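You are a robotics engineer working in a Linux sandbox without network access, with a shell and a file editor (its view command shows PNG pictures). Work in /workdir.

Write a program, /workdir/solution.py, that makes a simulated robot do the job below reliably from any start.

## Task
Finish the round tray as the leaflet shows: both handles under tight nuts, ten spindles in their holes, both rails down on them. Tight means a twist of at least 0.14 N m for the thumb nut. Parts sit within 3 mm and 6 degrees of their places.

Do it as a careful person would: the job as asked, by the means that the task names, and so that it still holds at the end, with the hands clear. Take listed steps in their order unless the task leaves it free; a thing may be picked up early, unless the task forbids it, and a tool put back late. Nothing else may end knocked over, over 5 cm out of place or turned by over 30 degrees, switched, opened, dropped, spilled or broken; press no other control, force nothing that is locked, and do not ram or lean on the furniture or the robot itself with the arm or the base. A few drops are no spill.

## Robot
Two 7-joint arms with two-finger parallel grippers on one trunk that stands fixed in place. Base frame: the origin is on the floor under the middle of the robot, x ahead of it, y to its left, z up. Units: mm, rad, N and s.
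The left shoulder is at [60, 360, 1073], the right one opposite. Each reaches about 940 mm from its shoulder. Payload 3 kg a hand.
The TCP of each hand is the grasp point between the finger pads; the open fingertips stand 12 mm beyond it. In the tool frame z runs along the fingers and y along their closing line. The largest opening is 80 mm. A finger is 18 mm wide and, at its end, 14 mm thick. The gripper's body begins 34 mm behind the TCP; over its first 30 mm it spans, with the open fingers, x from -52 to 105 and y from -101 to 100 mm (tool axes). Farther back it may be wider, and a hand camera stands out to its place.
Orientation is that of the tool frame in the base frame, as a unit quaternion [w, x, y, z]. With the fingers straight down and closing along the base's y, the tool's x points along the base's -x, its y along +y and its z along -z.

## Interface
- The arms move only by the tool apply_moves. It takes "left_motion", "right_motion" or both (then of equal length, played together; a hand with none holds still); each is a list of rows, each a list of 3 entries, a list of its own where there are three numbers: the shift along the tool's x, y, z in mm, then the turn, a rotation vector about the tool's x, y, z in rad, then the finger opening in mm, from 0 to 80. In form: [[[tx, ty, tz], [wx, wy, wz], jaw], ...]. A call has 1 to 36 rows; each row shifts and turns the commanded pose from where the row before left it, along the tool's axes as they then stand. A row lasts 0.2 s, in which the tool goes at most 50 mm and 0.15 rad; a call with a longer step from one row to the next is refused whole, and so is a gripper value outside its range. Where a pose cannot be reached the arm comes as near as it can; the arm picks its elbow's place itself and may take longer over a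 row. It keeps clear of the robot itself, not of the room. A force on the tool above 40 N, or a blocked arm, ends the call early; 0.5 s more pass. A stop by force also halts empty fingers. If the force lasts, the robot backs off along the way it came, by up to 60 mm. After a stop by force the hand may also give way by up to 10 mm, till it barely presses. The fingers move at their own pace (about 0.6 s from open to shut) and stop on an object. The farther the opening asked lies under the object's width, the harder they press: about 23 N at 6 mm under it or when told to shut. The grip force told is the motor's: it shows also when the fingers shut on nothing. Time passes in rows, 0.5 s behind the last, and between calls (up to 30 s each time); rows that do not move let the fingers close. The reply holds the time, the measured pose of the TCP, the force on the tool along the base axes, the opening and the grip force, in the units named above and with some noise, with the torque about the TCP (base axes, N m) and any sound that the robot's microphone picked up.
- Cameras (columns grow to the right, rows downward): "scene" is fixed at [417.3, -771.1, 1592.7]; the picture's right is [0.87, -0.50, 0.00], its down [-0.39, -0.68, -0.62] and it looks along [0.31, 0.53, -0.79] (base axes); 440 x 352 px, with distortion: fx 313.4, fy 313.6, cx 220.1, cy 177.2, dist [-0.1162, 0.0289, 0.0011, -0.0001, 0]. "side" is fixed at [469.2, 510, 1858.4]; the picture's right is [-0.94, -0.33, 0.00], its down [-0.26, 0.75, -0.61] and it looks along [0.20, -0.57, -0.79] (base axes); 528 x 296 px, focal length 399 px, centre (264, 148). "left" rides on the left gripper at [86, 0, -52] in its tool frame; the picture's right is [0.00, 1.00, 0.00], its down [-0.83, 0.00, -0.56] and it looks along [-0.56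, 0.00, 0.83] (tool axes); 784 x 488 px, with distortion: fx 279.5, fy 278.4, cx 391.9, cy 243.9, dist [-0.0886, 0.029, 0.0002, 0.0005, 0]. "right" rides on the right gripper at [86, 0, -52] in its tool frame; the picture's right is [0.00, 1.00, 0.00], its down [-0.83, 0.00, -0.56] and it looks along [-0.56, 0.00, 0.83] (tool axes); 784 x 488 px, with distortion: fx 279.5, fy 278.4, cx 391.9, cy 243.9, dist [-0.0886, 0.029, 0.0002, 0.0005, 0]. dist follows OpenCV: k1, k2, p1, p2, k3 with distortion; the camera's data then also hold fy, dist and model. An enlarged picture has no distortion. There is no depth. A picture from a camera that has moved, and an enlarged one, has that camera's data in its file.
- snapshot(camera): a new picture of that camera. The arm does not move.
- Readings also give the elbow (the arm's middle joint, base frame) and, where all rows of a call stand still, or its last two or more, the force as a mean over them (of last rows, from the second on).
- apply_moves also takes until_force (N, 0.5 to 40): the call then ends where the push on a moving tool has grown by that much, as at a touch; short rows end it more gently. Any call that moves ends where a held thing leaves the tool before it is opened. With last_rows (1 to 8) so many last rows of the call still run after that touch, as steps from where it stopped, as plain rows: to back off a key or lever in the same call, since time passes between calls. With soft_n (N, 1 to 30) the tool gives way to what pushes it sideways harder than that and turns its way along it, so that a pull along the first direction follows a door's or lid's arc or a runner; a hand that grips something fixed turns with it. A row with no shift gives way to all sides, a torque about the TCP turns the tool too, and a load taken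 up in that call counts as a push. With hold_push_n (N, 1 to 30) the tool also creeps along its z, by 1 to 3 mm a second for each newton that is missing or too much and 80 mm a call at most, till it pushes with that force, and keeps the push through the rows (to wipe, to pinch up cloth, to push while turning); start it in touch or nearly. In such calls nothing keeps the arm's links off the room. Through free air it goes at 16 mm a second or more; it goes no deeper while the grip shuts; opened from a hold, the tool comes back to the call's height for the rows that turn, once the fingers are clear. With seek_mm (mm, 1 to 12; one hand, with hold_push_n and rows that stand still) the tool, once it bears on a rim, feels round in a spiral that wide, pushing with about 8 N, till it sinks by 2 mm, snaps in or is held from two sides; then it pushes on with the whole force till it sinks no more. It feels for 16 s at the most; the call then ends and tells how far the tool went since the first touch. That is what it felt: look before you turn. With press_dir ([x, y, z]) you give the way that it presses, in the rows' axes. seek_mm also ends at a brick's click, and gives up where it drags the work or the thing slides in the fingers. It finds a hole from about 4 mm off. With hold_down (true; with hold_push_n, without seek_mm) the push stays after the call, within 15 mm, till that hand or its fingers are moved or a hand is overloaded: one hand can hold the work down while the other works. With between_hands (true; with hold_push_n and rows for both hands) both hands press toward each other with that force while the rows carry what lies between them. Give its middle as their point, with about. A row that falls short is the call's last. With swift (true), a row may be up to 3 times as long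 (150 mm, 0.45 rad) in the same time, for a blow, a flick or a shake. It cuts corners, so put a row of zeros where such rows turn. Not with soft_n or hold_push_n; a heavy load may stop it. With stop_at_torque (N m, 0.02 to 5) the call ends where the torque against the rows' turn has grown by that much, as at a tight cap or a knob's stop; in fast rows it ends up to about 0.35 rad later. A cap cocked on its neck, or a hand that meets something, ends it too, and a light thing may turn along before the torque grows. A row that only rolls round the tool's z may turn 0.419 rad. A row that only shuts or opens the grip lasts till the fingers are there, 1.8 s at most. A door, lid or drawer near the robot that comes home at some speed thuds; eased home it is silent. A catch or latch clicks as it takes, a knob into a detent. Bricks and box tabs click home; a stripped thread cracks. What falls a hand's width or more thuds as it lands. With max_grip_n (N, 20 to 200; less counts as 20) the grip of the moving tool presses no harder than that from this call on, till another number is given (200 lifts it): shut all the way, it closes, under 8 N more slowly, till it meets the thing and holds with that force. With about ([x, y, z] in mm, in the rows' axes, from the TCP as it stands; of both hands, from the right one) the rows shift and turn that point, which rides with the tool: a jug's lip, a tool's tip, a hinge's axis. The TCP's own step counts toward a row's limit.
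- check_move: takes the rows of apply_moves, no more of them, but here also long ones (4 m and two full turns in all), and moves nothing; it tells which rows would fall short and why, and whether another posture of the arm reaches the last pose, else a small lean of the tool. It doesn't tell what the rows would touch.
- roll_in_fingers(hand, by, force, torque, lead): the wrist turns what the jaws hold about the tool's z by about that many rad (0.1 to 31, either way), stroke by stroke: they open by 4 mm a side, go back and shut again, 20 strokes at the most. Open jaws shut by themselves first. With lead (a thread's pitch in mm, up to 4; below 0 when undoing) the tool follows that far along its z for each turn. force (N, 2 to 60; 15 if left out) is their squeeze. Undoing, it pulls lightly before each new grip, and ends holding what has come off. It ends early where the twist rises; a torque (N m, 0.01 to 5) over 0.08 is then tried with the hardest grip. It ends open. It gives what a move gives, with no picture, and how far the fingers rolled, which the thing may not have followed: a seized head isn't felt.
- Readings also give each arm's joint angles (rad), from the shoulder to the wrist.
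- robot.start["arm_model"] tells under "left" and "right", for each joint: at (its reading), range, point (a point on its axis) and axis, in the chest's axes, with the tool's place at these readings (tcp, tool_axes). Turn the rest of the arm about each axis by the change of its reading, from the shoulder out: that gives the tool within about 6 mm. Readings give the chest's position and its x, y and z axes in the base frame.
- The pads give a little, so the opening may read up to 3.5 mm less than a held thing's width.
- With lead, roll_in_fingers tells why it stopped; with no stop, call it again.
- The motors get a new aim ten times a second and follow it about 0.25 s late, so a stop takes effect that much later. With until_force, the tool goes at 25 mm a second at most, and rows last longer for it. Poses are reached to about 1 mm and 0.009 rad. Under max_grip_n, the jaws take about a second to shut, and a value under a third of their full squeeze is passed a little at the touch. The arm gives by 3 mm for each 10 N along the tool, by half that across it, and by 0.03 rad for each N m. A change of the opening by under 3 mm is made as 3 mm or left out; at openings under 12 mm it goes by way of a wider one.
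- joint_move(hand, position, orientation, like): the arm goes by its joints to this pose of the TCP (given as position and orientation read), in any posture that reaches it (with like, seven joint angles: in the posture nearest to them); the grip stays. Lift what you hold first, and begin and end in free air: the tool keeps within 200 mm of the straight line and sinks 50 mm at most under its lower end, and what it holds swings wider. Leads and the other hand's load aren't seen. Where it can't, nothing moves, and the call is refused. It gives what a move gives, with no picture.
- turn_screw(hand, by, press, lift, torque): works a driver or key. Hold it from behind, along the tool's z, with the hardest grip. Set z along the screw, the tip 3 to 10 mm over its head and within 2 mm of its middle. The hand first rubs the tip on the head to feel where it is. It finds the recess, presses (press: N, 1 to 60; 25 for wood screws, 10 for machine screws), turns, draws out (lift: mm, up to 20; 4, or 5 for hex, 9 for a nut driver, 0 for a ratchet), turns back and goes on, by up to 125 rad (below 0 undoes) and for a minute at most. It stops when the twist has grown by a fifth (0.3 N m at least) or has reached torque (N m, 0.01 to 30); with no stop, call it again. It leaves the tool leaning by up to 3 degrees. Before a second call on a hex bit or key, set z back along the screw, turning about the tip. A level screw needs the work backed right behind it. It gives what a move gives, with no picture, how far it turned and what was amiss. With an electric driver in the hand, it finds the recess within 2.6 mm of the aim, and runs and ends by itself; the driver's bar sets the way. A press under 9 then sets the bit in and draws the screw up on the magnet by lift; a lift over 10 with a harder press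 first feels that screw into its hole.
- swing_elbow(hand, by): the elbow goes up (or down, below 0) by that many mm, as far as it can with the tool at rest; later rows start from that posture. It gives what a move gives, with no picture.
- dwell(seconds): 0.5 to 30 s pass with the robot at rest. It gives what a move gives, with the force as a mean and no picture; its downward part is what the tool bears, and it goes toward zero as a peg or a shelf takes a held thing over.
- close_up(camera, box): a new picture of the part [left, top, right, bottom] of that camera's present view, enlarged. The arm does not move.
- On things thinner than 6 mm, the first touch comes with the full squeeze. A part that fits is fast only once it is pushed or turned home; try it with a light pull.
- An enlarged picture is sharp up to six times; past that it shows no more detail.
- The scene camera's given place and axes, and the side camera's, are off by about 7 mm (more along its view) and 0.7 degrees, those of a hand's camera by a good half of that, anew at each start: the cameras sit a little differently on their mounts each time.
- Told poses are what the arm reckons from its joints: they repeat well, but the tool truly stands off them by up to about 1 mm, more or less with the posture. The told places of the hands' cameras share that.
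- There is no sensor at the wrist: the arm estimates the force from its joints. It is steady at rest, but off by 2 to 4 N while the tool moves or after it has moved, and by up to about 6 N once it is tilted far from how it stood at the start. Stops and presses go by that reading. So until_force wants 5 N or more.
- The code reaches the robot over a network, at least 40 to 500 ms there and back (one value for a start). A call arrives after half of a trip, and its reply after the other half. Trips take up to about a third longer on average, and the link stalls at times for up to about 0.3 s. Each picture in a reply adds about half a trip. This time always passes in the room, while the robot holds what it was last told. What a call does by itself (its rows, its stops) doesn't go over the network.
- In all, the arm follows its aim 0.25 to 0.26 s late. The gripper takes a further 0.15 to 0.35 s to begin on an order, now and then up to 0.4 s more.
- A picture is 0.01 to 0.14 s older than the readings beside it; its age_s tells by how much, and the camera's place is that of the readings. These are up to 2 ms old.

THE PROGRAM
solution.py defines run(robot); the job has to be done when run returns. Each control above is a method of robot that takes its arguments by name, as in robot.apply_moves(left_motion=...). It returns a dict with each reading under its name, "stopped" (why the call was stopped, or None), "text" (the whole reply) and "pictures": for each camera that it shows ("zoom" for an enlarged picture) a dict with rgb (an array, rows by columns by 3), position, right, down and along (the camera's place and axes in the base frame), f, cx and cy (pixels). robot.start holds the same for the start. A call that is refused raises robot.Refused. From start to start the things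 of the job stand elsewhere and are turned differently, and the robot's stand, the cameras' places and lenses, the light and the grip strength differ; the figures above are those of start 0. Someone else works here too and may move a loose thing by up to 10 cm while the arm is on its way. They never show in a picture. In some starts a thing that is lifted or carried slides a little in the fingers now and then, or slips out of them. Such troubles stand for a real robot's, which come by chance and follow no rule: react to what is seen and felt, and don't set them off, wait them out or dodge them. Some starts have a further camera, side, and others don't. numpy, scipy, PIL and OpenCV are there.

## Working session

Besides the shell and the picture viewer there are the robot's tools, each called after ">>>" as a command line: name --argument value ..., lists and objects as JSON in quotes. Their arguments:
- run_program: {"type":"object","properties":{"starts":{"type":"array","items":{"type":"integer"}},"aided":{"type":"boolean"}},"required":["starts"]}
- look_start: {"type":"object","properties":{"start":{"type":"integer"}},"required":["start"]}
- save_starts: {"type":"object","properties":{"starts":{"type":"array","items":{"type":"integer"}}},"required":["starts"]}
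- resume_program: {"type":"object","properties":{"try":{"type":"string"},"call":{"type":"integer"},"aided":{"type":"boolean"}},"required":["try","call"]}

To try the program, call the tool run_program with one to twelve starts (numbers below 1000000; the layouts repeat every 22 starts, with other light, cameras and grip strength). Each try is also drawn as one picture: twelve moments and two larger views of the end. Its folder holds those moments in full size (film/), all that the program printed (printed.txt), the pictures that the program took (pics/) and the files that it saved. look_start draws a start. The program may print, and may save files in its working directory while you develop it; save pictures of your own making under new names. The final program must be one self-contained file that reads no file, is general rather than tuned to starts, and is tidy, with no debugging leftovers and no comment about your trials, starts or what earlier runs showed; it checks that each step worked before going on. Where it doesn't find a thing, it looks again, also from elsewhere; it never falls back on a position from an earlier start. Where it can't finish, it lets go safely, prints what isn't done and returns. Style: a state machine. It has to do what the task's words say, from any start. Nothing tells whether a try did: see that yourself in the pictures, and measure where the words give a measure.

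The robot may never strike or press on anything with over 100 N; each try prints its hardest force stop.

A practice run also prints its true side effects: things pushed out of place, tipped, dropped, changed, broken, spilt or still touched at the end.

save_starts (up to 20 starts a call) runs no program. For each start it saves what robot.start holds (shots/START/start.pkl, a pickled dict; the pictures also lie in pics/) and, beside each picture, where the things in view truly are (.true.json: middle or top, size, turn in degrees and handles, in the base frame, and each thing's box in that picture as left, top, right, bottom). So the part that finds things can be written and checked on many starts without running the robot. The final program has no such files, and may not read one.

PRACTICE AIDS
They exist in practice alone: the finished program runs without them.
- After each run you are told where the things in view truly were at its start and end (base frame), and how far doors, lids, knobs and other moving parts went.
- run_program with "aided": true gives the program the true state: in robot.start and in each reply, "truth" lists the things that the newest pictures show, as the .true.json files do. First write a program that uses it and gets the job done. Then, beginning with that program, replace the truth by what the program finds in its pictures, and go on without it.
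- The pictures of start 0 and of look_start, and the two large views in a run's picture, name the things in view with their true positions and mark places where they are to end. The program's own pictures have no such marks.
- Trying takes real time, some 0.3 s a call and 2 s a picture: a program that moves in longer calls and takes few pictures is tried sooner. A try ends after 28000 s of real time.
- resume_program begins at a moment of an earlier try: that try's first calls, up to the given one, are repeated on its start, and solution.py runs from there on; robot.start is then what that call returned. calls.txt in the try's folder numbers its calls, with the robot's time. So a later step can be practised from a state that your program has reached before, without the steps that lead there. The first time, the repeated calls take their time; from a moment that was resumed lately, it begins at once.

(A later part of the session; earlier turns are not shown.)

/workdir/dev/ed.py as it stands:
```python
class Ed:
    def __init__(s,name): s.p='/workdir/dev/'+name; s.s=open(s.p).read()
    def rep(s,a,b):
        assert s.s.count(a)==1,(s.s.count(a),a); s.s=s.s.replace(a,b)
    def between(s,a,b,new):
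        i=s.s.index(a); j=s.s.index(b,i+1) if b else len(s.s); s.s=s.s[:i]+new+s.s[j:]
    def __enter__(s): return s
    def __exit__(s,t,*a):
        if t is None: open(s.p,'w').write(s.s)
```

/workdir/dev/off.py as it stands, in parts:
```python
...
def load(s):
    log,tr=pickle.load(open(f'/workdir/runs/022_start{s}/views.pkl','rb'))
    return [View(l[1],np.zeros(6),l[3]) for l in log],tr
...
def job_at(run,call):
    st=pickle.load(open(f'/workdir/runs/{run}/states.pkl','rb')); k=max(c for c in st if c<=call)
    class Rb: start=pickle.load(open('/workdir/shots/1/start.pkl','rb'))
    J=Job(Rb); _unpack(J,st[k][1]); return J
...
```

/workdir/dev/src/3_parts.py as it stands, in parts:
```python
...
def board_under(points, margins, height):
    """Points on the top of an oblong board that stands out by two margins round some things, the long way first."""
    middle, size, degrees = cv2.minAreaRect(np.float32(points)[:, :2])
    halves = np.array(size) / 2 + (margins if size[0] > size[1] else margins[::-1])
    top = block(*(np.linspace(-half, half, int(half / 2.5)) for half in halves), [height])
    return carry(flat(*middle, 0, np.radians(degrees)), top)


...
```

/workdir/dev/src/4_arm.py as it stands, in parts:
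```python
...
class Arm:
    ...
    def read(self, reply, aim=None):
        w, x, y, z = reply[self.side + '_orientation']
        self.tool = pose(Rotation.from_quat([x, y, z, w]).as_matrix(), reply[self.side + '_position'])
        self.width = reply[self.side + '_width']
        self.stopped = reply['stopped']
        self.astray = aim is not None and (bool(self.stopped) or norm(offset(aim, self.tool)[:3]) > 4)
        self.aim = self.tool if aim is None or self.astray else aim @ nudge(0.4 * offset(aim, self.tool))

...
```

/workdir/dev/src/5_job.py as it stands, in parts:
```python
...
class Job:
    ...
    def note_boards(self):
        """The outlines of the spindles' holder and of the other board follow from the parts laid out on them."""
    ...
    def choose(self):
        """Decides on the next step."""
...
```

```bash
cd /workdir/dev; sed -n 331,660p src/5_job.py; cat /tmp/x5.py; cat debug.py; cat off.py; cat build.py
```

```text
                views.append(self.look())
            self.tray = self.seek_tray(views, (x + 130, y), height - np.arange(150, 420, 8))
            if self.tray is not None:
                return State.CALIBRATE
        return State.LEAVE

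    def calibrate(self):
        """Finds how the camera sits on the hand, from upright and leaning views of the tray."""
        views = self.look_round(self.tray[:3, 3])
        for spot, lean in (((-40, -40, 140), (0, -0.35)), ((-20, 0, 140), (0.4, 0)), ((-40, 40, 140), (0, 0.35))):
            self.arm.move(tool_at(self.tray[:3, 3] + spot, np.pi, lean), rest=3)
            views.append(self.look())
        rough = self.seek_tray(views[:4], self.tray[:3, 3], self.tray[2, 3] + np.arange(-24, 25, 4))
        found, share = self.tray if rough is None else rough, 0.0
        for reach in (12, 6, 2):
            found, share = fit(views, Shape(rims=TRAY_HOLES + TRAY_EDGE), found, (6, 6, 6, 0, 0, 0.04), reach,
                               play=(4, 4, 4, 0.01, 0.01, 0.01))
        if share < 0.8:
            self.searches += 1
            return State.FIND_TRAY if self.searches < MOST_TRIES else State.LEAVE
        self.mount, self.tray, self.home, self.searches = views[0].mount, found, found, 0
        self.leads = [self.home[:3, 3] + (*station, 0) for station in STATIONS[:2]]
        return State.SEARCH

    def search(self):
        """Looks round each lead, and finds the parts there anew."""
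        while self.leads:
            views = self.look_round(self.leads.pop(0))
            middle = views[0].tool[:3, 3]
            aside = norm((middle - self.tray[:3, 3])[:2])
            if aside < 400 and not self.follow_tray(views) and not self.refind_tray():
                return State.LEAVE
            self.loose = [part for part in self.loose if norm((part.at - middle)[:2]) > 240]
            if aside < 200 and self.seat is not None and not self.seat.filled and self.missing(self.seat.kind) > 0:
                self.find_cocked(views, self.seat)
            for kind in KINDS:
                self.find(views, kind, middle)
        self.note_boards()
        return State.CHOOSE

    def note_boards(self):
        """The outlines of the spindles' holder and of the other board follow from the parts laid out on them."""
        spindles, nuts = ([part.at for part in parts] for parts in (self.racked(), self.loose_of(NUT)))
        if len(spindles) > 7 and not len(self.holder):
            self.holder = np.vstack([board_under(spindles, (25, 30), self.table + HOLDER),
                                     board_under(spindles + nuts, (30, 35), self.table + BOARD)])
        others = self.loose_of(RAIL) + self.loose_of(HANDLE)
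        if len(others) > 2 and not len(self.board):
            points = np.vstack([cloud for part in others for cloud in part.kind.shape.clouds(part.pose)])
            self.board = board_under(points, (30, 13), self.table + BOARD)

    def choose(self):
        """Decides on the next step."""
        seat = self.seat = next((seat for seat in self.seats if not seat.done), None)
        if self.leads:
            return State.SEARCH
        self.shift = self.tray_shift()
        if self.shift is not None:
            return State.SLIDE_TRAY
        if seat is None:
            return State.INSPECT
        if seat.tries >= MOST_TRIES:
            return State.LEAVE
        if seat.filled:
            return State.RUN_DOWN
        for part, self.shift in self.candidates(seat):
            if self.choose_grasp(part, seat):
                return State.PICK
        if self.searches >= len(STATIONS):
            return State.LEAVE
        self.leads.append(self.home[:3, 3] + (*STATIONS[self.searches], 0))
        self.searches += 1
        return State.SEARCH

    def candidates(self, seat):
        """The parts that might fill a seat, best first, each with the way that its holder is to be drawn.

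        A part that blocks the seat comes first. The holder is drawn within reach by the first of its spindles and
        pushed back by the last, both near its middle."""
        racked = self.racked() if seat.kind is SPINDLE else []
        parts = [part for part in self.loose_of(seat.kind) if part not in racked]
        blocking = [part for part in parts if norm((part.pose - self.tray @ seat.place)[:2, 3]) < 20]
        parts = blocking or sorted(parts, key=lambda part: norm((part.at - SHOULDER)[:2]))
        if blocking or not racked:
            return [(part, None) for part in parts]
        if self.anchor is None:
            self.anchor = np.mean([part.at for part in racked], axis=0) - (35, 0, 0)
        racked.sort(key=lambda part: norm(part.at - self.anchor))
        shift = self.holder_shift(racked)
        farthest = sorted(racked[1:], key=lambda part: -norm((part.at - SHOULDER)[:2]))
        drawing = [] if shift is None else [(part, shift) for part in racked]
        return drawing + [(part, None) for part in parts + farthest + racked[:1]]

    def holder_shift(self, racked):
        spare = min(SHOULDER[0] + np.sqrt(max(845 ** 2 - (part.at[1] - SHOULDER[1]) ** 2, 0)) - part.at[0]
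                    for part in racked)
        if len(racked) == 1 and self.holder_slid[0] < -20:
            return np.array([min(-self.holder_slid[0], spare), -self.holder_slid[1], 0]) if spare > 5 else None
        way = min(12 - spare, self.anchor[0] - SHOULDER[0] - 560)
        return np.array([-way, 0, 0]) if spare < -8 and way > 12 else None

    def tray_shift(self):
        """The far seats are out of reach till the tray is drawn nearer; afterwards it goes back."""
        if self.slides >= 8 or not all(seat.done for seat in self.seats[:4]):
            return None
        if all(seat.done for seat in self.seats if seat.place[0, 3] > 0):
            return -self.tray_slid if norm(self.tray_slid) > 20 else None
        excess = max(norm((carry(self.tray, (*hole, 0)) - SHOULDER)[:2]) for hole in HOLES) - 780
        return np.array([-excess - 16, 0, 0]) if excess > 0 else None

    def slide_tray(self):
        """Draws the tray by the handle whose pull turns it the straighter."""
        self.slides += 1
        handles = [part for part in self.seated() if part.kind is HANDLE]
        turning = np.sign(self.shift[0]) * (heading(self.tray) - heading(self.home) + 0.01)
        handles.sort(key=lambda part: -turning * part.at[1])
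        before = self.tray[:3, 3]
        held = any(self.choose_grasp(handle) for handle in handles) and self.take_hold()
        if held:
            self.tray = flat(*self.draw(1)) @ self.tray
            self.let_go()
            self.arm.move(raised(self.arm.aim, 30), step=8)
        if not self.refind_tray():
            return State.LEAVE
        if held:
            self.tray_slid += (self.tray[:3, 3] - before) * (1, 1, 0)
        return State.CHOOSE

    def pick(self):
        self.seat.tries += 1
        if self.seat.kind is NUT:
            self.seat.place[2, 3], self.seat.bias = NUT_SET_ON, None
        if not self.take_hold():
            return self.lose(self.part.at)
        return State.LIFT if self.shift is None else State.SLIDE_HOLDER

    def slide_holder(self):
        """Draws the holder by the spindle in hand, which is then lifted out of it."""
        way = self.draw(3.5)
        self.holder, self.holder_slid, self.anchor = self.holder + way, self.holder_slid + way, self.anchor + way
        for part in self.racked():
            part.pose = flat(*way) @ part.pose
        if len(self.racked()) > 1:
            self.leads.append(self.anchor + (35, 0, 0))
        return State.LIFT

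    def lift(self):
        self.loose.remove(self.part)
        if not (self.arm.move(raised(self.arm.aim, 15), step=3) and self.holding()):
            return self.lose(self.part.at)
        return State.PLACE

    def seat_pose(self, height=0.0):
        """Where the tool is when the held part stands so high over its seat."""
        return raised(self.tray @ self.seat.place @ self.twist @ inv(self.hold), height)

    def place(self):
        """Brings the held part over its seat, sets it in and lets go."""
        for _ in range(4):
            if not (self.travel(self.seat_pose()) and self.holding()):
                break
            views = self.look_at_hold()
            self.follow_hold(views, self.part.kind.held)
            if not self.follow_tray(views[:1], 4.0):
                if not self.refind_tray():
                    return State.LEAVE
            elif self.insert():
                self.let_go()
                return State.CHECK
            if not self.holding():
                break
        return State.LEAVE if self.holding() else self.lose(self.arm.tool[:3, 3])

    def insert(self):
        """Aims anew and lowers the part, a little aside if it has caught before. Tells whether it is down.

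        It must be felt to bear on its seat, as a spindle that falls the last millimetre may bounce out. Only a rail is
        let go just over its seat: pressed, it can make the spindles spring away."""
        arm, kind = self.arm, self.seat.kind
        for aside in ((0, 0), (0, 0), (1.2, 0), (-1.2, 0), (0, 1), (0, -1)):
            if not (self.lower(self.seat_pose(kind.entry + 12), rest=3) and self.holding()):
                return False
            views = self.look_at_hold()
            if not (self.follow_hold(views, kind.held) and self.follow_tray(views[:1], 2.0)):
                return False
            if kind is SPINDLE:
                self.follow_hole(views[0])
            beside = flat(*carry(flat(0, 0, 0, yaw_and_lean(arm.aim)[0]), (*aside, 0)))
            free = (self.lower(beside @ self.seat_pose(kind.entry + 3), step=4)
                    and arm.move(beside @ self.seat_pose(2), step=1.2, until_force=5 if kind is RAIL else 7))
            if free and kind is RAIL:
                arm.move(beside @ self.seat_pose(RAIL_GAP), step=0.6, rest=1, until_force=5)
            elif free:
                arm.move(raised(arm.aim, -7), step=0.4, until_force=5)
            touching = bool(arm.stopped) or kind is RAIL
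            if not (self.holding() and self.follow_hold(self.look_at_hold(), kind.shape)):
                return False
            left = (arm.tool - self.seat_pose())[2, 3]
            if left < 2.2 and touching:
                return True
            arm.move(raised(arm.tool, kind.entry + 3 - left), step=2)
            if kind is NUT and abs(left - kind.entry) < 3:
                # How high it has caught tells better than its size how far it is from the camera.
                sight = self.hold[:3, 3] - CAMERA[:3, 3]
                self.hold = flat(*sight * (left - kind.entry) / sight[2]) @ self.hold
        return False

    def check(self):
        seat = self.seat
        self.arm.move(raised(self.arm.aim, 20), step=5)
        self.arm.move(raised(self.arm.aim, 25), step=15, rest=3)
        seat.filled = True
        views = [self.look()]
        if not (self.follow_tray(views) and self.sits(views, seat)):
            seat.filled = self.refind_tray() and self.sits(self.look_round(self.tray[:3, 3]), seat)
        if not seat.filled:
            return self.lose(self.tray[:3, 3])
        seat.done, seat.tries, self.searches = seat.kind is not NUT, 0, 0
        return State.CHOOSE

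    def over_nut(self, height, roll):
        return tool_at(carry(self.tray, (*self.seat.place[:2, 3], height)), heading(self.tray) + roll)

    def measure_nut(self):
        """Looks at the nut from over it, and notes how high it stands. Tells whether it was seen."""
        seat, arm = self.seat, self.arm
        over = self.over_nut(62, STROKE)
        if norm((arm.tool - over)[:2, 3]) > 10:
            self.travel(over, jaw=NUT.jaw)
        elif arm.tool[2, 3] < over[2, 3] - 20:
            arm.move(raised(arm.aim, 22), step=8)
        if not arm.move(over, step=10, jaw=NUT.jaw, rest=3, until_force=10):
            return False
        views = [self.look()]
        if not self.follow_tray(views):
            return False
        views.append(self.look_closer(views[0], carry(self.tray @ seat.place, (0, 0, 10)), 25))
        share, found = self.refit(views, NUT, self.tray @ seat.place, (0.3, 0.3, 4, 0, 0, 0))
        if share < NUT.sure - 0.13:
            return False
        height = found[2, 3] - self.tray[2, 3]
        seat.bias = height - NUT_SET_ON if seat.bias is None else seat.bias
        seat.place[2, 3] = height - seat.bias
        return True

    def straddle_nut(self):
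        """Sets the open fingers round the nut, at the start of a stroke. Tells whether the tray is as expected."""
        goal = self.over_nut(max(self.seat.place[2, 3] + 17, 21), STROKE)
        return self.arm.move(goal, step=5, jaw=27, rest=2, until_force=10) and self.follow_tray([self.look()])

    def run_down(self):
        """Spins the nut till it is nearly home, in strokes short enough to miss the handle's bow."""
        seat = self.seat
        seat.tries += 1
        if not self.measure_nut():
            if not self.refind_tray():
                return State.LEAVE
            seat.filled = self.sits(self.look_round(self.tray[:3, 3]), seat)
            return State.CHOOSE
        strokes = int((seat.place[2, 3] - NUT_DOWN - 0.45) / FALL)
        if strokes < 3:
            return State.TIGHTEN
        roll = np.array([0, 0, 0, 0, 0, STROKE / 2])
        stroke, jaws = [0 * roll, *[roll] * 4, 0 * roll, *[-roll] * 4], [0] * 5 + [27] * 5
        for count in map(len, np.array_split(range(strokes), -(-strokes // 3))):
            if not (self.straddle_nut() and self.arm.play(stroke * count, jaws * count)):
                break
            seat.place[2, 3] -= count * FALL
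        return State.CHOOSE

    def tighten(self):
        """Turns the nut home till its twist is felt, and then on with a firm grip."""
        seat, arm = self.seat, self.arm
        for _ in range(7):
            if not self.straddle_nut():
                return State.CHOOSE
            arm.read(self.robot.roll_in_fingers(hand='right', by=2 * STROKE, lead=PITCH, torque=NUT_TWIST))
            arm.jaw, seat.place[2, 3] = NUT.jaw, max(seat.place[2, 3] - FALL, NUT_DOWN)
            if 'torque' in (arm.stopped or ''):
                break
        wrung = self.wring() and self.wring()
        seat.done = wrung and self.measure_nut() and bool(seat.place[2, 3] < NUT_DOWN + 0.8)
        return State.CHOOSE

    def wring(self):
        """Turns the nut in short steps till the fingers slide over it or the tray begins to turn along."""
        arm = self.arm
        held = self.straddle_nut() and arm.set_jaw(0, max_grip_n=30) and abs(arm.width - NUT.width) < 2
        before = heading(self.tray)
        for _ in range(4 if held else 0):
            if not (arm.play([np.array([0, 0, 0, 0, 0, 0.22])], [0]) and self.follow_tray([self.look()], 4.0)
                    and abs(heading(self.tray) - before) < 0.04):
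                break
        arm.set_jaw(NUT.jaw, max_grip_n=200)
        return bool(held)

    def inspect(self):
        """Looks at the finished tray from all sides, and takes up again whatever is not in its seat."""
        self.inspections += 1
        views = self.look_round(self.tray[:3, 3])
        if not self.follow_tray(views) and self.refind_tray():
            views = self.look_round(self.tray[:3, 3])
        empty = [seat for seat in self.seats if not self.sits(views, seat)]
        for seat in empty:
            seat.filled = seat.done = False
        self.leads.append(self.tray[:3, 3])
        return State.CHOOSE if empty and self.inspections < 3 else State.LEAVE

    def leave(self):
        """Sets down what is still held, takes the hand clear and tells what is left to do."""
        if self.hold is not None:
            self.travel(self.part.pose @ inv(self.hold))
            self.arm.move(self.part.pose @ inv(self.hold), step=3, until_force=7)
            self.let_go()
        if self.tray is not None:
            self.travel(tool_at(SHOULDER + (440, 0, -50), 0))
        undone = [seat.name for seat in self.seats if not seat.done]
        print('Not done: ' + ', '.join(undone) + '.' if undone else 'The tray is finished.')


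def run(robot):
    Job(robot).run()
_out = open('cyc.txt', 'w'); PH = dict(p=0); DROPS = []
def out(*a): print(*a, file=_out, flush=True)
def cycles(job, rng):
    arm = job.arm; last = {}; rd = arm.read
    def read(reply, aim=None): last['t'] = last.get('t', '') + ('H' if 'heard' in reply['text'] else ''); last['f'] = np.array(reply['right_ft_force']); rd(reply, aim)
    arm.read = read; job.seat.filled = False
    def state():
        v = [job.look()]; t0 = job.tray; there = job.follow_tray(v); sh, T = job.refit(v, RAIL, job.tray @ job.seat.place, (1, 1, 2, .04, .04, .01))
        return there and sh > .7 and norm((T - job.tray @ job.seat.place)[:3, 3]) < 2.2 and norm((t0 - job.tray)[:2, 3]) < 1.5, T
    good, T = state(); out('first', good)
    for n in range(26 if good else 0):
        goal = flat(*T[:3, 3], heading(T)) @ job.twist @ job.grip; last['t'] = ''
        arm.move(goal, step=1, rest=2, jaw=26); arm.set_jaw(0, max_grip_n=20); job.hold = inv(job.grip)
        if not job.holding() or arm.stopped or last['t']: out('REGRIP', arm.stopped, last['t']); break
        gap = rng.choice([0.5, 1.2, 3.0])
        arm.move(raised(goal, 22), step=3, rest=2, max_grip_n=200)
        v = job.look_at_hold()
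        if not (job.follow_hold(v, RAIL.held) and job.follow_tray(v, 2.0)): out('UNSEEN', last['t']); break
        z0 = job.seat_pose()[2, 3]
        ok = arm.move(job.seat_pose(14), step=4, rest=2) and arm.move(job.seat_pose(max(2, gap)), step=1.2, until_force=5); z1 = arm.tool[2, 3] - z0
        if ok: arm.move(job.seat_pose(gap), step=0.6, rest=1, until_force=5)
        job.follow_hold(job.look_at_hold(), RAIL.held); z2 = (arm.tool - job.seat_pose())[2, 3]; c = last['t']
        if z2 > gap + 1.5 and job.holding(): out('CAUGHT %.1f' % z2); arm.move(raised(arm.tool, 8), step=2); job.insert(); z2 = (arm.tool - job.seat_pose())[2, 3]; gap = 0.9
        job.let_go(); good, T = state()
        out('G', gap, '%.1f %.1f' % (z1, z2), repr((c, last['t'])), 'ok' if good else 'BAD')
        if not good: break
    del arm.read; job.hold = None; arm.move(raised(arm.tool, 40), step=5, jaw=32, max_grip_n=200); job.seat.filled = True
_place = Job.place
def place(self):
    if self.seat.name.startswith(('near sp', 'near rail')): return _place(self)
    rng = PH['rng']; arm = self.arm; mv = arm.move; calls = []
    arm.move = lambda goal, **k: (calls.append((goal, k)), True)[1]
    self.travel(self.seat_pose()); del arm.move
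    up, over = calls[0][0], calls[-1][0]; f = rng.uniform(-0.4, 1.1); jaw = self.part.kind.jaw + 10
    if f < 0: mv(raised(arm.aim, (up - arm.aim)[2, 3] * (1 + 1.5 * f)), step=18); at = arm.tool[:3, 3]; arm.set_jaw(jaw)
    else:
        mv(up, step=18); a, b = (np.hstack([T[:3, 3], *yaw_and_lean(T)]) for T in (arm.aim, over)); p = a + min(f, 1) * 0.7 * (b - a)
        mv(tool_at(p[:3], p[3], p[4:])); at = arm.tool[:3, 3]; mv(over, jaw=jaw, rest=2)
    self.hold = None; c0 = _n['calls']; self.look_round(at)
    DROPS.append((self.seat.name, f, at, c0, _n['truth'])); pickle.dump(DROPS, open('drops.pkl', 'wb'))
    self.seat.done = True
    return State.CHOOSE
Job.place = place
Job.tray_shift = lambda self: None
def HOOK(job, state):
    if state is State.CHOOSE and PH['p'] == 0:
        PH['p'] = 1; PH['rng'] = np.random.default_rng(int(abs(job.mount[0]) * 1e6))
        job.seats = [job.seats[k] for k in (12, 13, 14, 15, 16, 17, 0, 1, 11, 6, 7, 8, 9, 10, 2, 3, 4, 5)]
        for s in job.seats[6:]:
            if s.place[0, 3] > 0: s.place[0, 3] -= 70
    if state is State.CHECK and job.seat.kind is RAIL:
        cycles(job, PH['rng']); job.seat.done = True
        return State.CHOOSE
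    if state is State.CHOOSE and job.seat is not None and job.seat.tries > 1 and not job.seat.name.startswith('near sp'): job.seat.done = True
    if state is State.CHOOSE and job.searches > 0: job.seat.done = True; job.searches = 0
    if state is State.INSPECT: return None
    return state


# ======== dev only
import pickle, time, traceback, sys
np.set_printoptions(precision=2, suppress=True, linewidth=250)
_log = open('debug.txt', 'w'); _n = dict(calls=0, clock=0, pics=0, truth=None, t0=time.process_time())
def say(*a): print(*a, file=_log, flush=True)
def six(T): o = offset(np.eye(4), T); return np.r_[o[:3], np.degrees(o[3:])]
class Spy:
    def __init__(s, r): s._r = r; s.start = r.start; s.Refused = r.Refused
    def __getattr__(s, name):
        f = getattr(s._r, name)
        def call(**kw):
            rep = f(**kw); _n['calls'] += 1
            if 'clock' in rep: _n['clock'] = rep['clock']
            if rep.get('truth'): _n['truth'] = rep['truth']
            if name in ('snapshot', 'close_up'): say(f"  #{_n['calls']} {name}")
            elif 'right_position' in rep:
                w, x, y, z = rep['right_orientation']; T = pose(Rotation.from_quat([x, y, z, w]).as_matrix(), rep['right_position']); yaw, lean = yaw_and_lean(T)
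                extra = [l for l in rep['text'].split('\n') if l and not l.startswith(('left_', 'right_', 'chest', 'clock', 'right joints', 'left joints', 'stopped in'))]
                say(f"  #{_n['calls']} t{rep['clock']:.0f} {name[:5]} n{len(kw.get('right_motion', []))}", T[:3, 3].round(1), 'y%.2f' % yaw, lean, 'f', np.array(rep['right_ft_force']), 'w', rep['right_width'], ('g%.0f' % rep['right_grip_force']) if rep['right_grip_force'] > 5 else '', ('STOP ' + rep['stopped'][:150]) if rep['stopped'] else '', extra or '')
            return rep
        return call
_fit = fit
def fit(views, shape, guess, spread, reach=3.0, hiders=(), about=None, play=None):
    T, sh = _fit(views, shape, guess, spread, reach, hiders, about, play)
    name = next((k.name + ('-held' if about is not None else '') for k in KINDS if shape is k.shape or shape is k.held), 'tray')
    if name == 'tray' and not np.any(spread): say(f'       marks {sh:.2f}')
    elif sys._getframe(2).f_code.co_name != 'find':
        say(f'     fit {name} v{len(views)} r{reach} {sh:.2f}', T[:3, 3].round(1), 'd', np.r_[(T - guess)[:3, 3], np.degrees(Rotation.from_matrix(T[:3, :3] @ guess[:3, :3].T).as_rotvec())].round(1))
    return T, sh
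def _pack(job):
    def enc(v):
        if isinstance(v, Part): return ('P', v.kind.name, v.pose, job.loose.index(v) if v in job.loose else -1)
        if isinstance(v, Seat): return ('S', job.seats.index(v))
        return v
    d = {k: enc(v) for k, v in vars(job).items() if k not in ('robot', 'arm', 'seats', 'loose')}
    return d, [{k: v for k, v in vars(s).items() if k != 'kind'} for s in job.seats], [{**vars(p), 'kind': p.kind.name} for p in job.loose], job.arm.jaw
def _unpack(job, packed):
    d, seats, loose, jaw = packed; K = {k.name: k for k in KINDS}
    for s, v in zip(job.seats, seats): vars(s).update(v)
    job.loose = [Part(**{**p, 'kind': K[p['kind']]}) for p in loose]; job.arm.jaw = jaw
    for k, v in d.items():
        if isinstance(v, tuple) and v and isinstance(v[0], str): v = job.seats[v[1]] if v[0] == 'S' else job.loose[v[3]] if v[3] >= 0 else Part(K[v[1]], v[2])
        setattr(job, k, v)
RESUME = None
STOP_AFTER = None
def HOOK(job, state): return state
def run(robot):
    job = Job(Spy(robot)); state = State.PARK_LEFT; states = {}
    if RESUME:
        name, packed, _n['calls'] = pickle.loads(RESUME); _unpack(job, packed); state = State[name]
    try:
        while state is not None:
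            state = HOOK(job, state)
            if state is None: break
            states[_n['calls']] = (state.name, pickle.loads(pickle.dumps(_pack(job))), _n['calls']); pickle.dump(states, open('states.pkl', 'wb'))
            say(f"== {state.name} call {_n['calls']} t{_n['clock']:.0f} cpu{time.process_time() - _n['t0']:.0f}", job.seat.name if job.seat else '', f'try{job.seat.tries}' if job.seat else '')
            new = getattr(job, state.name.lower())()
            if state is State.LEAVE: break
            if state is State.SEARCH: say('   loose', ' '.join(f"{p.kind.name[0]}({p.at[0]:.0f},{p.at[1]:.0f},{p.at[2]:.0f}{'' if p.pose[2,2]>.9 else ' lying'})" for p in job.loose))
            state = new
    except Exception:
        say(traceback.format_exc()); print(traceback.format_exc()[-600:])
import pickle,time,glob,sys
for f in ('1_geometry','2_vision','3_parts'): exec(open(f'/workdir/dev/src/{f}.py').read())
np.set_printoptions(precision=2,suppress=True,linewidth=220)
def load(s):
    log,tr=pickle.load(open(f'/workdir/runs/022_start{s}/views.pkl','rb'))
    return [View(l[1],np.zeros(6),l[3]) for l in log],tr
def six(T): o=offset(np.eye(4),T); return np.r_[o[:3],np.degrees(o[3:])]
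def draw(view,items,up=1):
    img=cv2.resize(view.rgb[:,:,::-1].astype(np.uint8),None,fx=up,fy=up,interpolation=cv2.INTER_CUBIC)
    for shape,where in items:
        p,n,t=outline(view,shape,where)
        for u,v in (view.project(carry(where,p))+.5)*up-.5: cv2.circle(img,(int(u*16),int(v*16)),14,(0,255,0),-1,cv2.LINE_AA,4)
    return img
for f in ('4_arm','5_job'): exec(open(f'/workdir/dev/src/{f}.py').read())
import json,re,os
_d=open('/workdir/dev/debug.py').read(); exec(_d[_d.index('def _pack'):_d.index('RESUME = None')])
def run_pics(run):
    """call number -> picture file"""
    calls=[int(l.split()[0]) for l in open(f'/workdir/runs/{run}/calls.txt') if re.search('snapshot|close_up',l)]
    files=sorted((f for f in glob.glob(f'/workdir/runs/{run}/pics/*.png') if not os.path.basename(f).startswith('000')),key=lambda f:int(os.path.basename(f).split('_')[0]))
    return dict(zip(calls[len(calls)-len(files):],files))
def width_at(run,call):
    w=80
    for l in open(f'/workdir/runs/{run}/debug.txt'):
        m=re.match(r'\s+#(\d+) .* w ([\d.]+)',l)
        if m and int(m[1])<call: w=float(m[2])
    return w
def job_at(run,call):
    st=pickle.load(open(f'/workdir/runs/{run}/states.pkl','rb')); k=max(c for c in st if c<=call)
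    class Rb: start=pickle.load(open('/workdir/shots/1/start.pkl','rb'))
    J=Job(Rb); _unpack(J,st[k][1]); return J
def view_at(run,call,J):
    f=run_pics(run)[call]; p=json.load(open(f[:-4]+'.json')); p['rgb']=cv2.imread(f)[:,:,::-1]
    return View(p,J.mount,width_at(run,call))
"""python3 dev/build.py final | dev [run_folder call] [extra.py]"""
import sys,glob,pickle
src=''.join(open(f).read() for f in sorted(glob.glob('/workdir/dev/src/*.py')))
if sys.argv[1]=='dev':
    src+=open('/workdir/dev/debug.py').read(); a=sys.argv[2:]
    if a and not a[0].endswith('.py'):
        st=pickle.load(open(f'/workdir/runs/{a[0]}/states.pkl','rb'))[int(a[1])]; src+='RESUME = %r\n'%pickle.dumps(st); a=a[2:]; print('resume in',st[0])
    if a: src+=open(a[0]).read()
open('/workdir/solution.py','w').write(src); compile(src,'solution.py','exec')
```

```bash
cd /workdir/dev; python3 - <<'E'
exec(open('/workdir/dev/ed.py').read())
with Ed('src/3_parts.py') as e:
    e.rep("cv2.minAreaRect(np.float32(points)[:, :2])","cv2.minAreaRect(np.float32(points)[:, :2].copy())")
E
python3 - <<'E'
exec(open('/workdir/dev/off.py').read())
for r in ('037_start41','037_start37','037_start44'):
    J=job_at(r,35); J.holder=J.board=np.zeros((0,3)); J.note_boards(); print(J.holder.shape,J.holder.min(0),J.holder.max(0),J.board.min(0),J.board.max(0))
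    t=time.time(); print(J.choose(), J.seat.name, time.time()-t)
    for k in (2,3,6,7,11,12):
        for s in J.seats: s.done=False
        for s in J.seats[:k]: s.done=True
        J.tray_shift=lambda:None
        t=time.time(); print(k,J.choose(), J.seat.name, J.shift, round(time.time()-t,1)); J.leads=[]
E
```

```text
(3919, 3) [614.2  -88.73 728.4 ] [917.74 164.64 740.4 ] [ 653.47 -675.68  728.4 ] [ 927.01 -454.79  728.4 ]
State.PICK left handle 0.026387453079223633
2 State.PICK near left nut None 0.2
3 State.PICK near right nut None 0.2
6 State.PICK far spindle 1 [-119.74    0.      0.  ] 0.1
7 State.PICK far spindle 2 [-119.74    0.      0.  ] 0.2
11 State.SEARCH far rail None 0.2
12 State.PICK near spindle 1 [-119.74    0.      0.  ] 0.1
(3999, 3) [622.28 -74.64 729.29] [900.94 145.8  741.29] [ 629.53 -680.16  729.29] [ 904.72 -457.24  729.29]
State.PICK left handle 0.0203249454498291
2 State.PICK near left nut None 0.2
3 State.PICK near right nut None 0.2
6 State.PICK far spindle 1 [-114.25    0.      0.  ] 0.1
7 State.PICK far spindle 2 [-114.25    0.      0.  ] 0.2
11 State.SEARCH far rail None 0.2
12 State.PICK near spindle 1 [-114.25    0.      0.  ] 0.1
(4054, 3) [622.75 -69.52 728.45] [906.01 156.81 740.45] [ 621.34 -678.42  728.45] [ 906.22 -443.38  728.45]
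State.PICK left handle 0.024614334106445312
2 State.PICK near left nut None 0.2
3 State.PICK near right nut None 0.1
6 State.PICK far spindle 1 [-122.47    0.      0.  ] 0.1
7 State.PICK far spindle 2 [-122.47    0.      0.  ] 0.2
11 State.SEARCH far rail None 0.2
12 State.PICK near spindle 1 [-122.47    0.      0.  ] 0.1
```

```bash
cd /workdir; python3 dev/build.py dev /tmp/x5.py
```

```text
(no output)
```

>>> run_program --starts '[29,30,31,32,33,34,37,42]' --aided true

```text
start 29: the program ran to its end; ended at 1014 s after 474 calls; force stops 0; side effects: none; picture: runs/040_start29/film.png
truly, at the start (base frame, mm): rose tray board middle [762.0, -270.0, 747.0], turned -92.0 degrees; spindle middle [867.0, 103.0, 758.0], turned -91.0 degrees; spindle middle [866.0, 38.0, 758.0], turned -91.0 degrees; spindle middle [865.0, -27.0, 758.0], turned -91.0 degrees; spindle middle [812.0, 103.0, 758.0], turned -91.0 degrees; spindle middle [811.0, 38.0, 758.0], turned -91.0 degrees; spindle middle [810.0, -27.0, 758.0], turned -91.0 degrees; spindle middle [757.0, 104.0, 758.0], turned -91.0 degrees; spindle middle [756.0, 39.0, 758.0], turned -91.0 degrees; spindle middle [755.0, -26.0, 758.0], turned -91.0 degrees; spindle middle [702.0, 105.0, 758.0], turned -91.0 degrees; curved rail middle [757.0, -505.0, 736.0], turned 4.0 degrees; bow handle middle [765.0, -612.0, 748.0], turned -86.0 degrees; curved rail middle [761.0, -557.0, 736.0], turned 4.0 degrees; bow handle middle [768.0, -657.0, 748.0], turned -86.0 degrees; thumb nut middle [649.0, 115.0, 739.0], turned -1.0 degrees
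truly, at the end (base frame, mm): rose tray board middle [762.0, -270.0, 747.0], turned -92.0 degrees; spindle middle [630.0, -215.0, 777.0], turned -47.0 degrees; spindle middle [619.0, -264.0, 777.0], turned -23.0 degrees; spindle middle [649.0, -357.0, 777.0], turned -135.0 degrees; spindle middle [626.0, -313.0, 777.0], turned -47.0 degrees; spindle middle [819.0, -161.0, 768.0], turned -149.0 degrees; spindle middle [748.0, -370.0, 768.0], turned 112.0 degrees; spindle middle [749.0, -213.0, 768.0], turned 52.0 degrees; spindle middle [656.0, -173.0, 777.0], turned -20.0 degrees; spindle middle [640.0, -127.0, 728.0], turned -63.0 degrees; spindle middle [766.0, -193.0, 768.0], turned 37.0 degrees; curved rail middle [638.0, -265.0, 801.0], turned 88.0 degrees; bow handle middle [766.0, -427.0, 770.0], turned -13.0 degrees; curved rail middle [769.0, -508.0, 753.0], turned -15.0 degrees; bow handle middle [793.0, -465.0, 746.0], turned -1.0 degrees; thumb nut middle [699.0, -156.0, 770.0], turned -52.0 degrees

start 30: the program ran to its end; ended at 951 s after 467 calls; force stops 0; side effects: none; picture: runs/040_start30/film.png
truly, at the start (base frame, mm): rose tray board middle [768.0, -271.0, 747.0], turned -92.0 degrees; spindle middle [866.0, 98.0, 758.0], turned -87.0 degrees; spindle middle [869.0, 34.0, 758.0], turned -87.0 degrees; spindle middle [872.0, -31.0, 758.0], turned -87.0 degrees; spindle middle [811.0, 96.0, 758.0], turned -87.0 degrees; spindle middle [814.0, 31.0, 758.0], turned -87.0 degrees; spindle middle [817.0, -34.0, 758.0], turned -87.0 degrees; spindle middle [756.0, 93.0, 758.0], turned -87.0 degrees; spindle middle [759.0, 28.0, 758.0], turned -87.0 degrees; spindle middle [762.0, -37.0, 758.0], turned -87.0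 degrees; spindle middle [701.0, 91.0, 758.0], turned -87.0 degrees; curved rail middle [779.0, -500.0, 736.0], turned -1.0 degrees; bow handle middle [777.0, -608.0, 748.0], turned -91.0 degrees; curved rail middle [778.0, -552.0, 736.0], turned -1.0 degrees; bow handle middle [777.0, -653.0, 748.0], turned -91.0 degrees; thumb nut middle [648.0, 98.0, 739.0], turned 3.0 degrees
truly, at the end (base frame, mm): rose tray board middle [767.0, -271.0, 747.0], turned -92.0 degrees; spindle middle [635.0, -217.0, 777.0], turned -13.0 degrees; spindle middle [624.0, -266.0, 777.0], turned -3.0 degrees; spindle middle [654.0, -358.0, 777.0], turned -104.0 degrees; spindle middle [631.0, -315.0, 777.0], turned -45.0 degrees; spindle middle [858.0, -121.0, 728.0], turned -42.0 degrees; spindle middle [785.0, -215.0, 788.0], turned -107.0 degrees; spindle middle [760.0, -102.0, 728.0], turned 137.0 degrees; spindle middle [661.0, -174.0, 777.0], turned -13.0 degrees; spindle middle [752.0, -34.0, 758.0], turned -104.0 degrees; spindle middle [759.0, -159.0, 728.0], turned 69.0 degrees; curved rail middle [642.0, -266.0, 801.0], turned 88.0 degrees; bow handle middle [773.0, -530.0, 759.0], turned -57.0 degrees; curved rail middle [778.0, -552.0, 736.0], turned -1.0 degrees; bow handle middle [827.0, -634.0, 748.0], turned -80.0 degrees; thumb nut middle [560.0, -95.0, 730.0], turned -176.0 degrees

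start 31: the program ran to its end; ended at 842 s after 458 calls; force stops 0; side effects: none; picture: runs/040_start31/film.png
truly, at the start (base frame, mm): rose tray board middle [747.0, -255.0, 747.0], turned -91.0 degrees; spindle middle [870.0, 100.0, 758.0], turned -90.0 degrees; spindle middle [870.0, 35.0, 758.0], turned -90.0 degrees; spindle middle [870.0, -30.0, 758.0], turned -90.0 degrees; spindle middle [815.0, 100.0, 758.0], turned -90.0 degrees; spindle middle [815.0, 35.0, 758.0], turned -90.0 degrees; spindle middle [815.0, -30.0, 758.0], turned -90.0 degrees; spindle middle [760.0, 100.0, 758.0], turned -90.0 degrees; spindle middle [760.0, 35.0, 758.0], turned -90.0 degrees; spindle middle [760.0, -30.0, 758.0], turned -90.0 degrees; spindle middle [705.0, 100.0, 758.0], turned -90.0 degrees; curved rail middle [760.0, -493.0, 736.0], turned 6.0 degrees; bow handle middle [772.0, -600.0, 748.0], turned -84.0 degrees; curved rail middle [766.0, -545.0, 736.0], turned 6.0 degrees; bow handle middle [776.0, -645.0, 748.0], turned -84.0 degrees; thumb nut middle [652.0, 110.0, 739.0], turned 0.0 degrees
truly, at the end (base frame, mm): rose tray board middle [747.0, -255.0, 747.0], turned -91.0 degrees; spindle middle [614.0, -205.0, 777.0], turned -16.0 degrees; spindle middle [604.0, -253.0, 777.0], turned -16.0 degrees; spindle middle [637.0, -346.0, 777.0], turned -122.0 degrees; spindle middle [612.0, -303.0, 777.0], turned -46.0 degrees; spindle middle [801.0, -98.0, 730.0], turned -47.0 degrees; spindle middle [773.0, -234.0, 768.0], turned -178.0 degrees; spindle middle [701.0, -110.0, 728.0], turned 3.0 degrees; spindle middle [639.0, -162.0, 777.0], turned -16.0 degrees; spindle middle [711.0, -13.0, 749.0], turned -138.0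 degrees; spindle middle [734.0, 38.0, 769.0], turned -97.0 degrees; curved rail middle [622.0, -254.0, 801.0], turned 89.0 degrees; bow handle middle [757.0, -269.0, 779.0], turned 38.0 degrees; curved rail middle [753.0, -519.0, 736.0], turned -21.0 degrees; bow handle middle [737.0, -422.0, 739.0], turned -102.0 degrees; thumb nut middle [650.0, -13.0, 739.0], turned -79.0 degrees

start 32: the program ran to its end; ended at 872 s after 452 calls; force stops 0; side effects: none; picture: runs/040_start32/film.png
truly, at the start (base frame, mm): rose tray board middle [768.0, -259.0, 747.0], turned -87.0 degrees; spindle middle [870.0, 100.0, 758.0], turned -90.0 degrees; spindle middle [870.0, 35.0, 758.0], turned -90.0 degrees; spindle middle [870.0, -30.0, 758.0], turned -90.0 degrees; spindle middle [815.0, 100.0, 758.0], turned -90.0 degrees; spindle middle [815.0, 35.0, 758.0], turned -90.0 degrees; spindle middle [815.0, -30.0, 758.0], turned -90.0 degrees; spindle middle [760.0, 100.0, 758.0], turned -90.0 degrees; spindle middle [760.0, 35.0, 758.0], turned -90.0 degrees; spindle middle [760.0, -30.0, 758.0], turned -90.0 degrees; spindle middle [705.0, 100.0, 758.0], turned -90.0 degrees; curved rail middle [756.0, -494.0, 736.0], turned -2.0 degrees; bow handle middle [752.0, -601.0, 748.0], turned -92.0 degrees; curved rail middle [754.0, -546.0, 736.0], turned -2.0 degrees; bow handle middle [750.0, -646.0, 748.0], turned -92.0 degrees; thumb nut middle [652.0, 110.0, 739.0], turned 0.0 degrees
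truly, at the end (base frame, mm): rose tray board middle [768.0, -259.0, 747.0], turned -87.0 degrees; spindle middle [631.0, -216.0, 777.0], turned -87.0 degrees; spindle middle [625.0, -265.0, 777.0], turned -33.0 degrees; spindle middle [662.0, -356.0, 777.0], turned -129.0 degrees; spindle middle [636.0, -314.0, 777.0], turned -44.0 degrees; spindle middle [804.0, -92.0, 748.0], turned -51.0 degrees; spindle middle [767.0, -129.0, 768.0], turned -152.0 degrees; spindle middle [753.0, -219.0, 768.0], turned -105.0 degrees; spindle middle [654.0, -172.0, 777.0], turned -17.0 degrees; spindle middle [804.0, -202.0, 768.0], turned -158.0 degrees; spindle middle [695.0, 101.0, 758.0], turned -90.0 degrees; curved rail middle [643.0, -265.0, 801.0], turned 92.0 degrees; bow handle middle [752.0, -601.0, 748.0], turned -92.0 degrees; curved rail middle [763.0, -514.0, 738.0], turned -11.0 degrees; bow handle middle [767.0, -473.0, 748.0], turned -88.0 degrees; thumb nut middle [656.0, 67.0, 739.0], turned -11.0 degrees

start 33: the program ran to its end; ended at 1018 s after 469 calls; force stops 0; side effects: none; picture: runs/040_start33/film.png
truly, at the start (base frame, mm): rose tray board middle [745.0, -261.0, 747.0], turned -93.0 degrees; spindle middle [870.0, 100.0, 758.0], turned -90.0 degrees; spindle middle [870.0, 35.0, 758.0], turned -90.0 degrees; spindle middle [870.0, -30.0, 758.0], turned -90.0 degrees; spindle middle [815.0, 100.0, 758.0], turned -90.0 degrees; spindle middle [815.0, 35.0, 758.0], turned -90.0 degrees; spindle middle [815.0, -30.0, 758.0], turned -90.0 degrees; spindle middle [760.0, 100.0, 758.0], turned -90.0 degrees; spindle middle [760.0, 35.0, 758.0], turned -90.0 degrees; spindle middle [760.0, -30.0, 758.0], turned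 -90.0 degrees; spindle middle [705.0, 100.0, 758.0], turned -90.0 degrees; curved rail middle [761.0, -493.0, 736.0], turned 1.0 degrees; bow handle middle [763.0, -601.0, 748.0], turned -89.0 degrees; curved rail middle [762.0, -545.0, 736.0], turned 1.0 degrees; bow handle middle [765.0, -646.0, 748.0], turned -89.0 degrees; thumb nut middle [652.0, 110.0, 739.0], turned 0.0 degrees
truly, at the end (base frame, mm): rose tray board middle [745.0, -261.0, 747.0], turned -93.0 degrees; spindle middle [613.0, -206.0, 777.0], turned 132.0 degrees; spindle middle [602.0, -254.0, 777.0], turned -34.0 degrees; spindle middle [631.0, -348.0, 777.0], turned -122.0 degrees; spindle middle [608.0, -304.0, 777.0], turned -64.0 degrees; spindle middle [801.0, 35.0, 758.0], turned -107.0 degrees; spindle middle [773.0, -95.0, 728.0], turned -88.0 degrees; spindle middle [746.0, 114.0, 762.0], turned -94.0 degrees; spindle middle [640.0, -164.0, 777.0], turned -20.0 degrees; spindle middle [812.0, -202.0, 768.0], turned -125.0 degrees; spindle middle [691.0, 101.0, 758.0], turned -90.0 degrees; curved rail middle [620.0, -255.0, 801.0], turned 87.0 degrees; bow handle middle [757.0, -443.0, 770.0], turned -30.0 degrees; curved rail middle [762.0, -545.0, 736.0], turned 1.0 degrees; bow handle middle [746.0, -503.0, 748.0], turned -97.0 degrees; thumb nut middle [696.0, -206.0, 770.0], turned -70.0 degrees

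start 34: the program ran to its end; ended at 830 s after 447 calls; force stops 0; side effects: none; picture: runs/040_start34/film.png
truly, at the start (base frame, mm): rose tray board middle [762.0, -266.0, 747.0], turned -85.0 degrees; spindle middle [870.0, 100.0, 758.0], turned -90.0 degrees; spindle middle [870.0, 35.0, 758.0], turned -90.0 degrees; spindle middle [870.0, -30.0, 758.0], turned -90.0 degrees; spindle middle [815.0, 100.0, 758.0], turned -90.0 degrees; spindle middle [815.0, 35.0, 758.0], turned -90.0 degrees; spindle middle [815.0, -30.0, 758.0], turned -90.0 degrees; spindle middle [760.0, 100.0, 758.0], turned -90.0 degrees; spindle middle [760.0, 35.0, 758.0], turned -90.0 degrees; spindle middle [760.0, -30.0, 758.0], turned -90.0 degrees; spindle middle [705.0, 100.0, 758.0], turned -90.0 degrees; curved rail middle [741.0, -502.0, 736.0], turned 2.0 degrees; bow handle middle [744.0, -609.0, 748.0], turned -88.0 degrees; curved rail middle [743.0, -554.0, 736.0], turned 2.0 degrees; bow handle middle [745.0, -654.0, 748.0], turned -88.0 degrees; thumb nut middle [652.0, 110.0, 739.0], turned 0.0 degrees
truly, at the end (base frame, mm): rose tray board middle [763.0, -266.0, 747.0], turned -85.0 degrees; spindle middle [625.0, -228.0, 777.0], turned 139.0 degrees; spindle middle [620.0, -277.0, 777.0], turned -26.0 degrees; spindle middle [661.0, -367.0, 777.0], turned -130.0 degrees; spindle middle [633.0, -325.0, 777.0], turned 169.0 degrees; spindle middle [801.0, -44.0, 769.0], turned -66.0 degrees; spindle middle [760.0, -204.0, 768.0], turned -21.0 degrees; spindle middle [774.0, 12.0, 749.0], turned -170.0 degrees; spindle middle [646.0, -183.0, 777.0], turned -12.0 degrees; spindle middle [591.0, -144.0, 728.0], turned 22.0 degrees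; spindle middle [657.0, 64.0, 737.0], turned 2.0 degrees; curved rail middle [639.0, -276.0, 801.0], turned 95.0 degrees; bow handle middle [727.0, -583.0, 748.0], turned -82.0 degrees; curved rail middle [810.0, -333.0, 767.0], turned -51.0 degrees; bow handle middle [746.0, -654.0, 748.0], turned -89.0 degrees; thumb nut middle [583.0, 4.0, 730.0], turned 41.0 degrees

start 37: the program ran to its end; ended at 943 s after 472 calls; force stops 0; side effects: none; picture: runs/040_start37/film.png
truly, at the start (base frame, mm): rose tray board middle [765.0, -274.0, 747.0], turned -91.0 degrees; spindle middle [870.0, 100.0, 758.0], turned -90.0 degrees; spindle middle [870.0, 35.0, 758.0], turned -90.0 degrees; spindle middle [870.0, -30.0, 758.0], turned -90.0 degrees; spindle middle [815.0, 100.0, 758.0], turned -90.0 degrees; spindle middle [815.0, 35.0, 758.0], turned -90.0 degrees; spindle middle [815.0, -30.0, 758.0], turned -90.0 degrees; spindle middle [760.0, 100.0, 758.0], turned -90.0 degrees; spindle middle [760.0, 35.0, 758.0], turned -90.0 degrees; spindle middle [760.0, -30.0, 758.0], turned -90.0 degrees; spindle middle [705.0, 100.0, 758.0], turned -90.0 degrees; curved rail middle [765.0, -501.0, 736.0], turned 1.0 degrees; bow handle middle [767.0, -609.0, 748.0], turned -89.0 degrees; curved rail middle [766.0, -553.0, 736.0], turned 1.0 degrees; bow handle middle [768.0, -654.0, 748.0], turned -89.0 degrees; thumb nut middle [652.0, 110.0, 739.0], turned 0.0 degrees
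truly, at the end (base frame, mm): rose tray board middle [766.0, -274.0, 747.0], turned -91.0 degrees; spindle middle [632.0, -223.0, 777.0], turned -16.0 degrees; spindle middle [622.0, -271.0, 777.0], turned -31.0 degrees; spindle middle [654.0, -364.0, 777.0], turned -121.0 degrees; spindle middle [631.0, -320.0, 777.0], turned -46.0 degrees; spindle middle [765.0, -43.0, 749.0], turned -14.0 degrees; spindle middle [752.0, -163.0, 768.0], turned -168.0 degrees; spindle middle [800.0, -14.0, 749.0], turned 19.0 degrees; spindle middle [658.0, -180.0, 777.0], turned -16.0 degrees; spindle middle [748.0, -30.0, 758.0], turned -105.0 degrees; spindle middle [648.0, 88.0, 740.0], turned -121.0 degrees; curved rail middle [641.0, -272.0, 801.0], turned 89.0 degrees; bow handle middle [769.0, -445.0, 770.0], turned -18.0 degrees; curved rail middle [766.0, -553.0, 736.0], turned 1.0 degrees; bow handle middle [768.0, -654.0, 748.0], turned -89.0 degrees; thumb nut middle [641.0, 110.0, 739.0], turned 0.0 degrees

start 42: the program ran to its end; ended at 927 s after 469 calls; force stops 0; side effects: none; picture: runs/040_start42/film.png
truly, at the start (base frame, mm): rose tray board middle [765.0, -265.0, 747.0], turned -90.0 degrees; spindle middle [874.0, 97.0, 758.0], turned -95.0 degrees; spindle middle [868.0, 32.0, 758.0], turned -95.0 degrees; spindle middle [861.0, -33.0, 758.0], turned -95.0 degrees; spindle middle [819.0, 102.0, 758.0], turned -95.0 degrees; spindle middle [813.0, 37.0, 758.0], turned -95.0 degrees; spindle middle [807.0, -28.0, 758.0], turned -95.0 degrees; spindle middle [764.0, 107.0, 758.0], turned -95.0 degrees; spindle middle [758.0, 42.0, 758.0], turned -95.0 degrees; spindle middle [752.0, -22.0, 758.0], turned -95.0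 degrees; spindle middle [709.0, 112.0, 758.0], turned -95.0 degrees; curved rail middle [792.0, -497.0, 736.0], turned -4.0 degrees; bow handle middle [786.0, -605.0, 748.0], turned -94.0 degrees; curved rail middle [789.0, -549.0, 736.0], turned -4.0 degrees; bow handle middle [783.0, -650.0, 748.0], turned -94.0 degrees; thumb nut middle [658.0, 127.0, 739.0], turned -5.0 degrees
truly, at the end (base frame, mm): rose tray board middle [765.0, -265.0, 747.0], turned -90.0 degrees; spindle middle [632.0, -214.0, 777.0], turned 135.0 degrees; spindle middle [620.0, -266.0, 778.0], turned -45.0 degrees; spindle middle [655.0, -357.0, 777.0], turned -134.0 degrees; spindle middle [629.0, -315.0, 778.0], turned 135.0 degrees; spindle middle [803.0, -10.0, 769.0], turned -82.0 degrees; spindle middle [829.0, -205.0, 768.0], turned 12.0 degrees; spindle middle [783.0, -259.0, 768.0], turned -132.0 degrees; spindle middle [675.0, -187.0, 768.0], turned 81.0 degrees; spindle middle [740.0, -21.0, 758.0], turned -97.0 degrees; spindle middle [654.0, 104.0, 742.0], turned -77.0 degrees; curved rail middle [634.0, -268.0, 808.0], turned 93.0 degrees; bow handle middle [772.0, -276.0, 779.0], turned 37.0 degrees; curved rail middle [789.0, -551.0, 736.0], turned -3.0 degrees; bow handle middle [770.0, -437.0, 743.0], turned -90.0 degrees; thumb nut middle [647.0, 129.0, 739.0], turned -6.0 degrees
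```

```bash
cd /workdir/runs; for r in 040_*; do echo $r; cat $r/cyc.txt | tr '\n' ';' | cut -c1-900; echo; tail -3 $r/printed.txt; done
```

```text
040_start29
first False;

040_start30
first False;

040_start31
first False;

040_start32
first False;

040_start33
first False;

040_start34
first False;

040_start37
first False;

040_start42
first False;
```

```bash
cd /workdir/runs; python3 - <<'E'
import pickle,json
D=pickle.load(open('040_start29/drops.pkl','rb'))
print(len(D)); n,f,at,c,tr=D[0]; print(n,f,at,c); print(json.dumps(tr)[:1500])
E
```

```text
12
left handle 0.544562229471722 [ 765.9 -436.2  852. ] 209
[{"name": "rose tray board", "centre": [762.0, -270.0, 747.0], "size": [320.0, 320.0, 54.0], "yaw": -92.0, "tilt": 0, "foot_top_z": [720.0, 774.0]}, {"name": "spindle", "centre": [630.0, -215.0, 777.0], "size": [16.0, 16.0, 56.0], "yaw": -47.0, "tilt": 0, "foot_top_z": [749.0, 805.0]}, {"name": "spindle", "centre": [619.0, -264.0, 777.0], "size": [16.0, 16.0, 56.0], "yaw": -23.0, "tilt": 0, "foot_top_z": [749.0, 805.0]}, {"name": "spindle", "centre": [649.0, -357.0, 777.0], "size": [16.0, 16.0, 56.0], "yaw": -135.0, "tilt": 0, "foot_top_z": [749.0, 805.0]}, {"name": "spindle", "centre": [626.0, -313.0, 777.0], "size": [16.0, 16.0, 56.0], "yaw": -47.0, "tilt": 0, "foot_top_z": [749.0, 805.0]}, {"name": "spindle", "centre": [704.0, 38.0, 758.0], "size": [16.0, 16.0, 56.0], "yaw": -92.0, "tilt": 0, "foot_top_z": [730.0, 786.0]}, {"name": "spindle", "centre": [703.0, -26.0, 758.0], "size": [16.0, 16.0, 56.0], "yaw": -91.0, "tilt": 0, "foot_top_z": [730.0, 786.0]}, {"name": "spindle", "centre": [651.0, 104.0, 758.0], "size": [16.0, 16.0, 56.0], "yaw": -92.0, "tilt": 0, "foot_top_z": [730.0, 786.0]}, {"name": "spindle", "centre": [656.0, -173.0, 777.0], "size":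 [16.0, 16.0, 56.0], "yaw": -20.0, "tilt": 0, "foot_top_z": [749.0, 805.0]}, {"name": "spindle", "centre": [648.0, -25.0, 758.0], "size": [16.0, 16.0, 56.0], "yaw": -91.0, "tilt": 0, "foot_top_z": [730.0, 786.0]}, {"name": "spindle", "centre": [596.0, 106.0, 758.0], "size": [16.0, 16.0, 56.0], "yaw": -92.0, "tilt": 0, "foot_t
```

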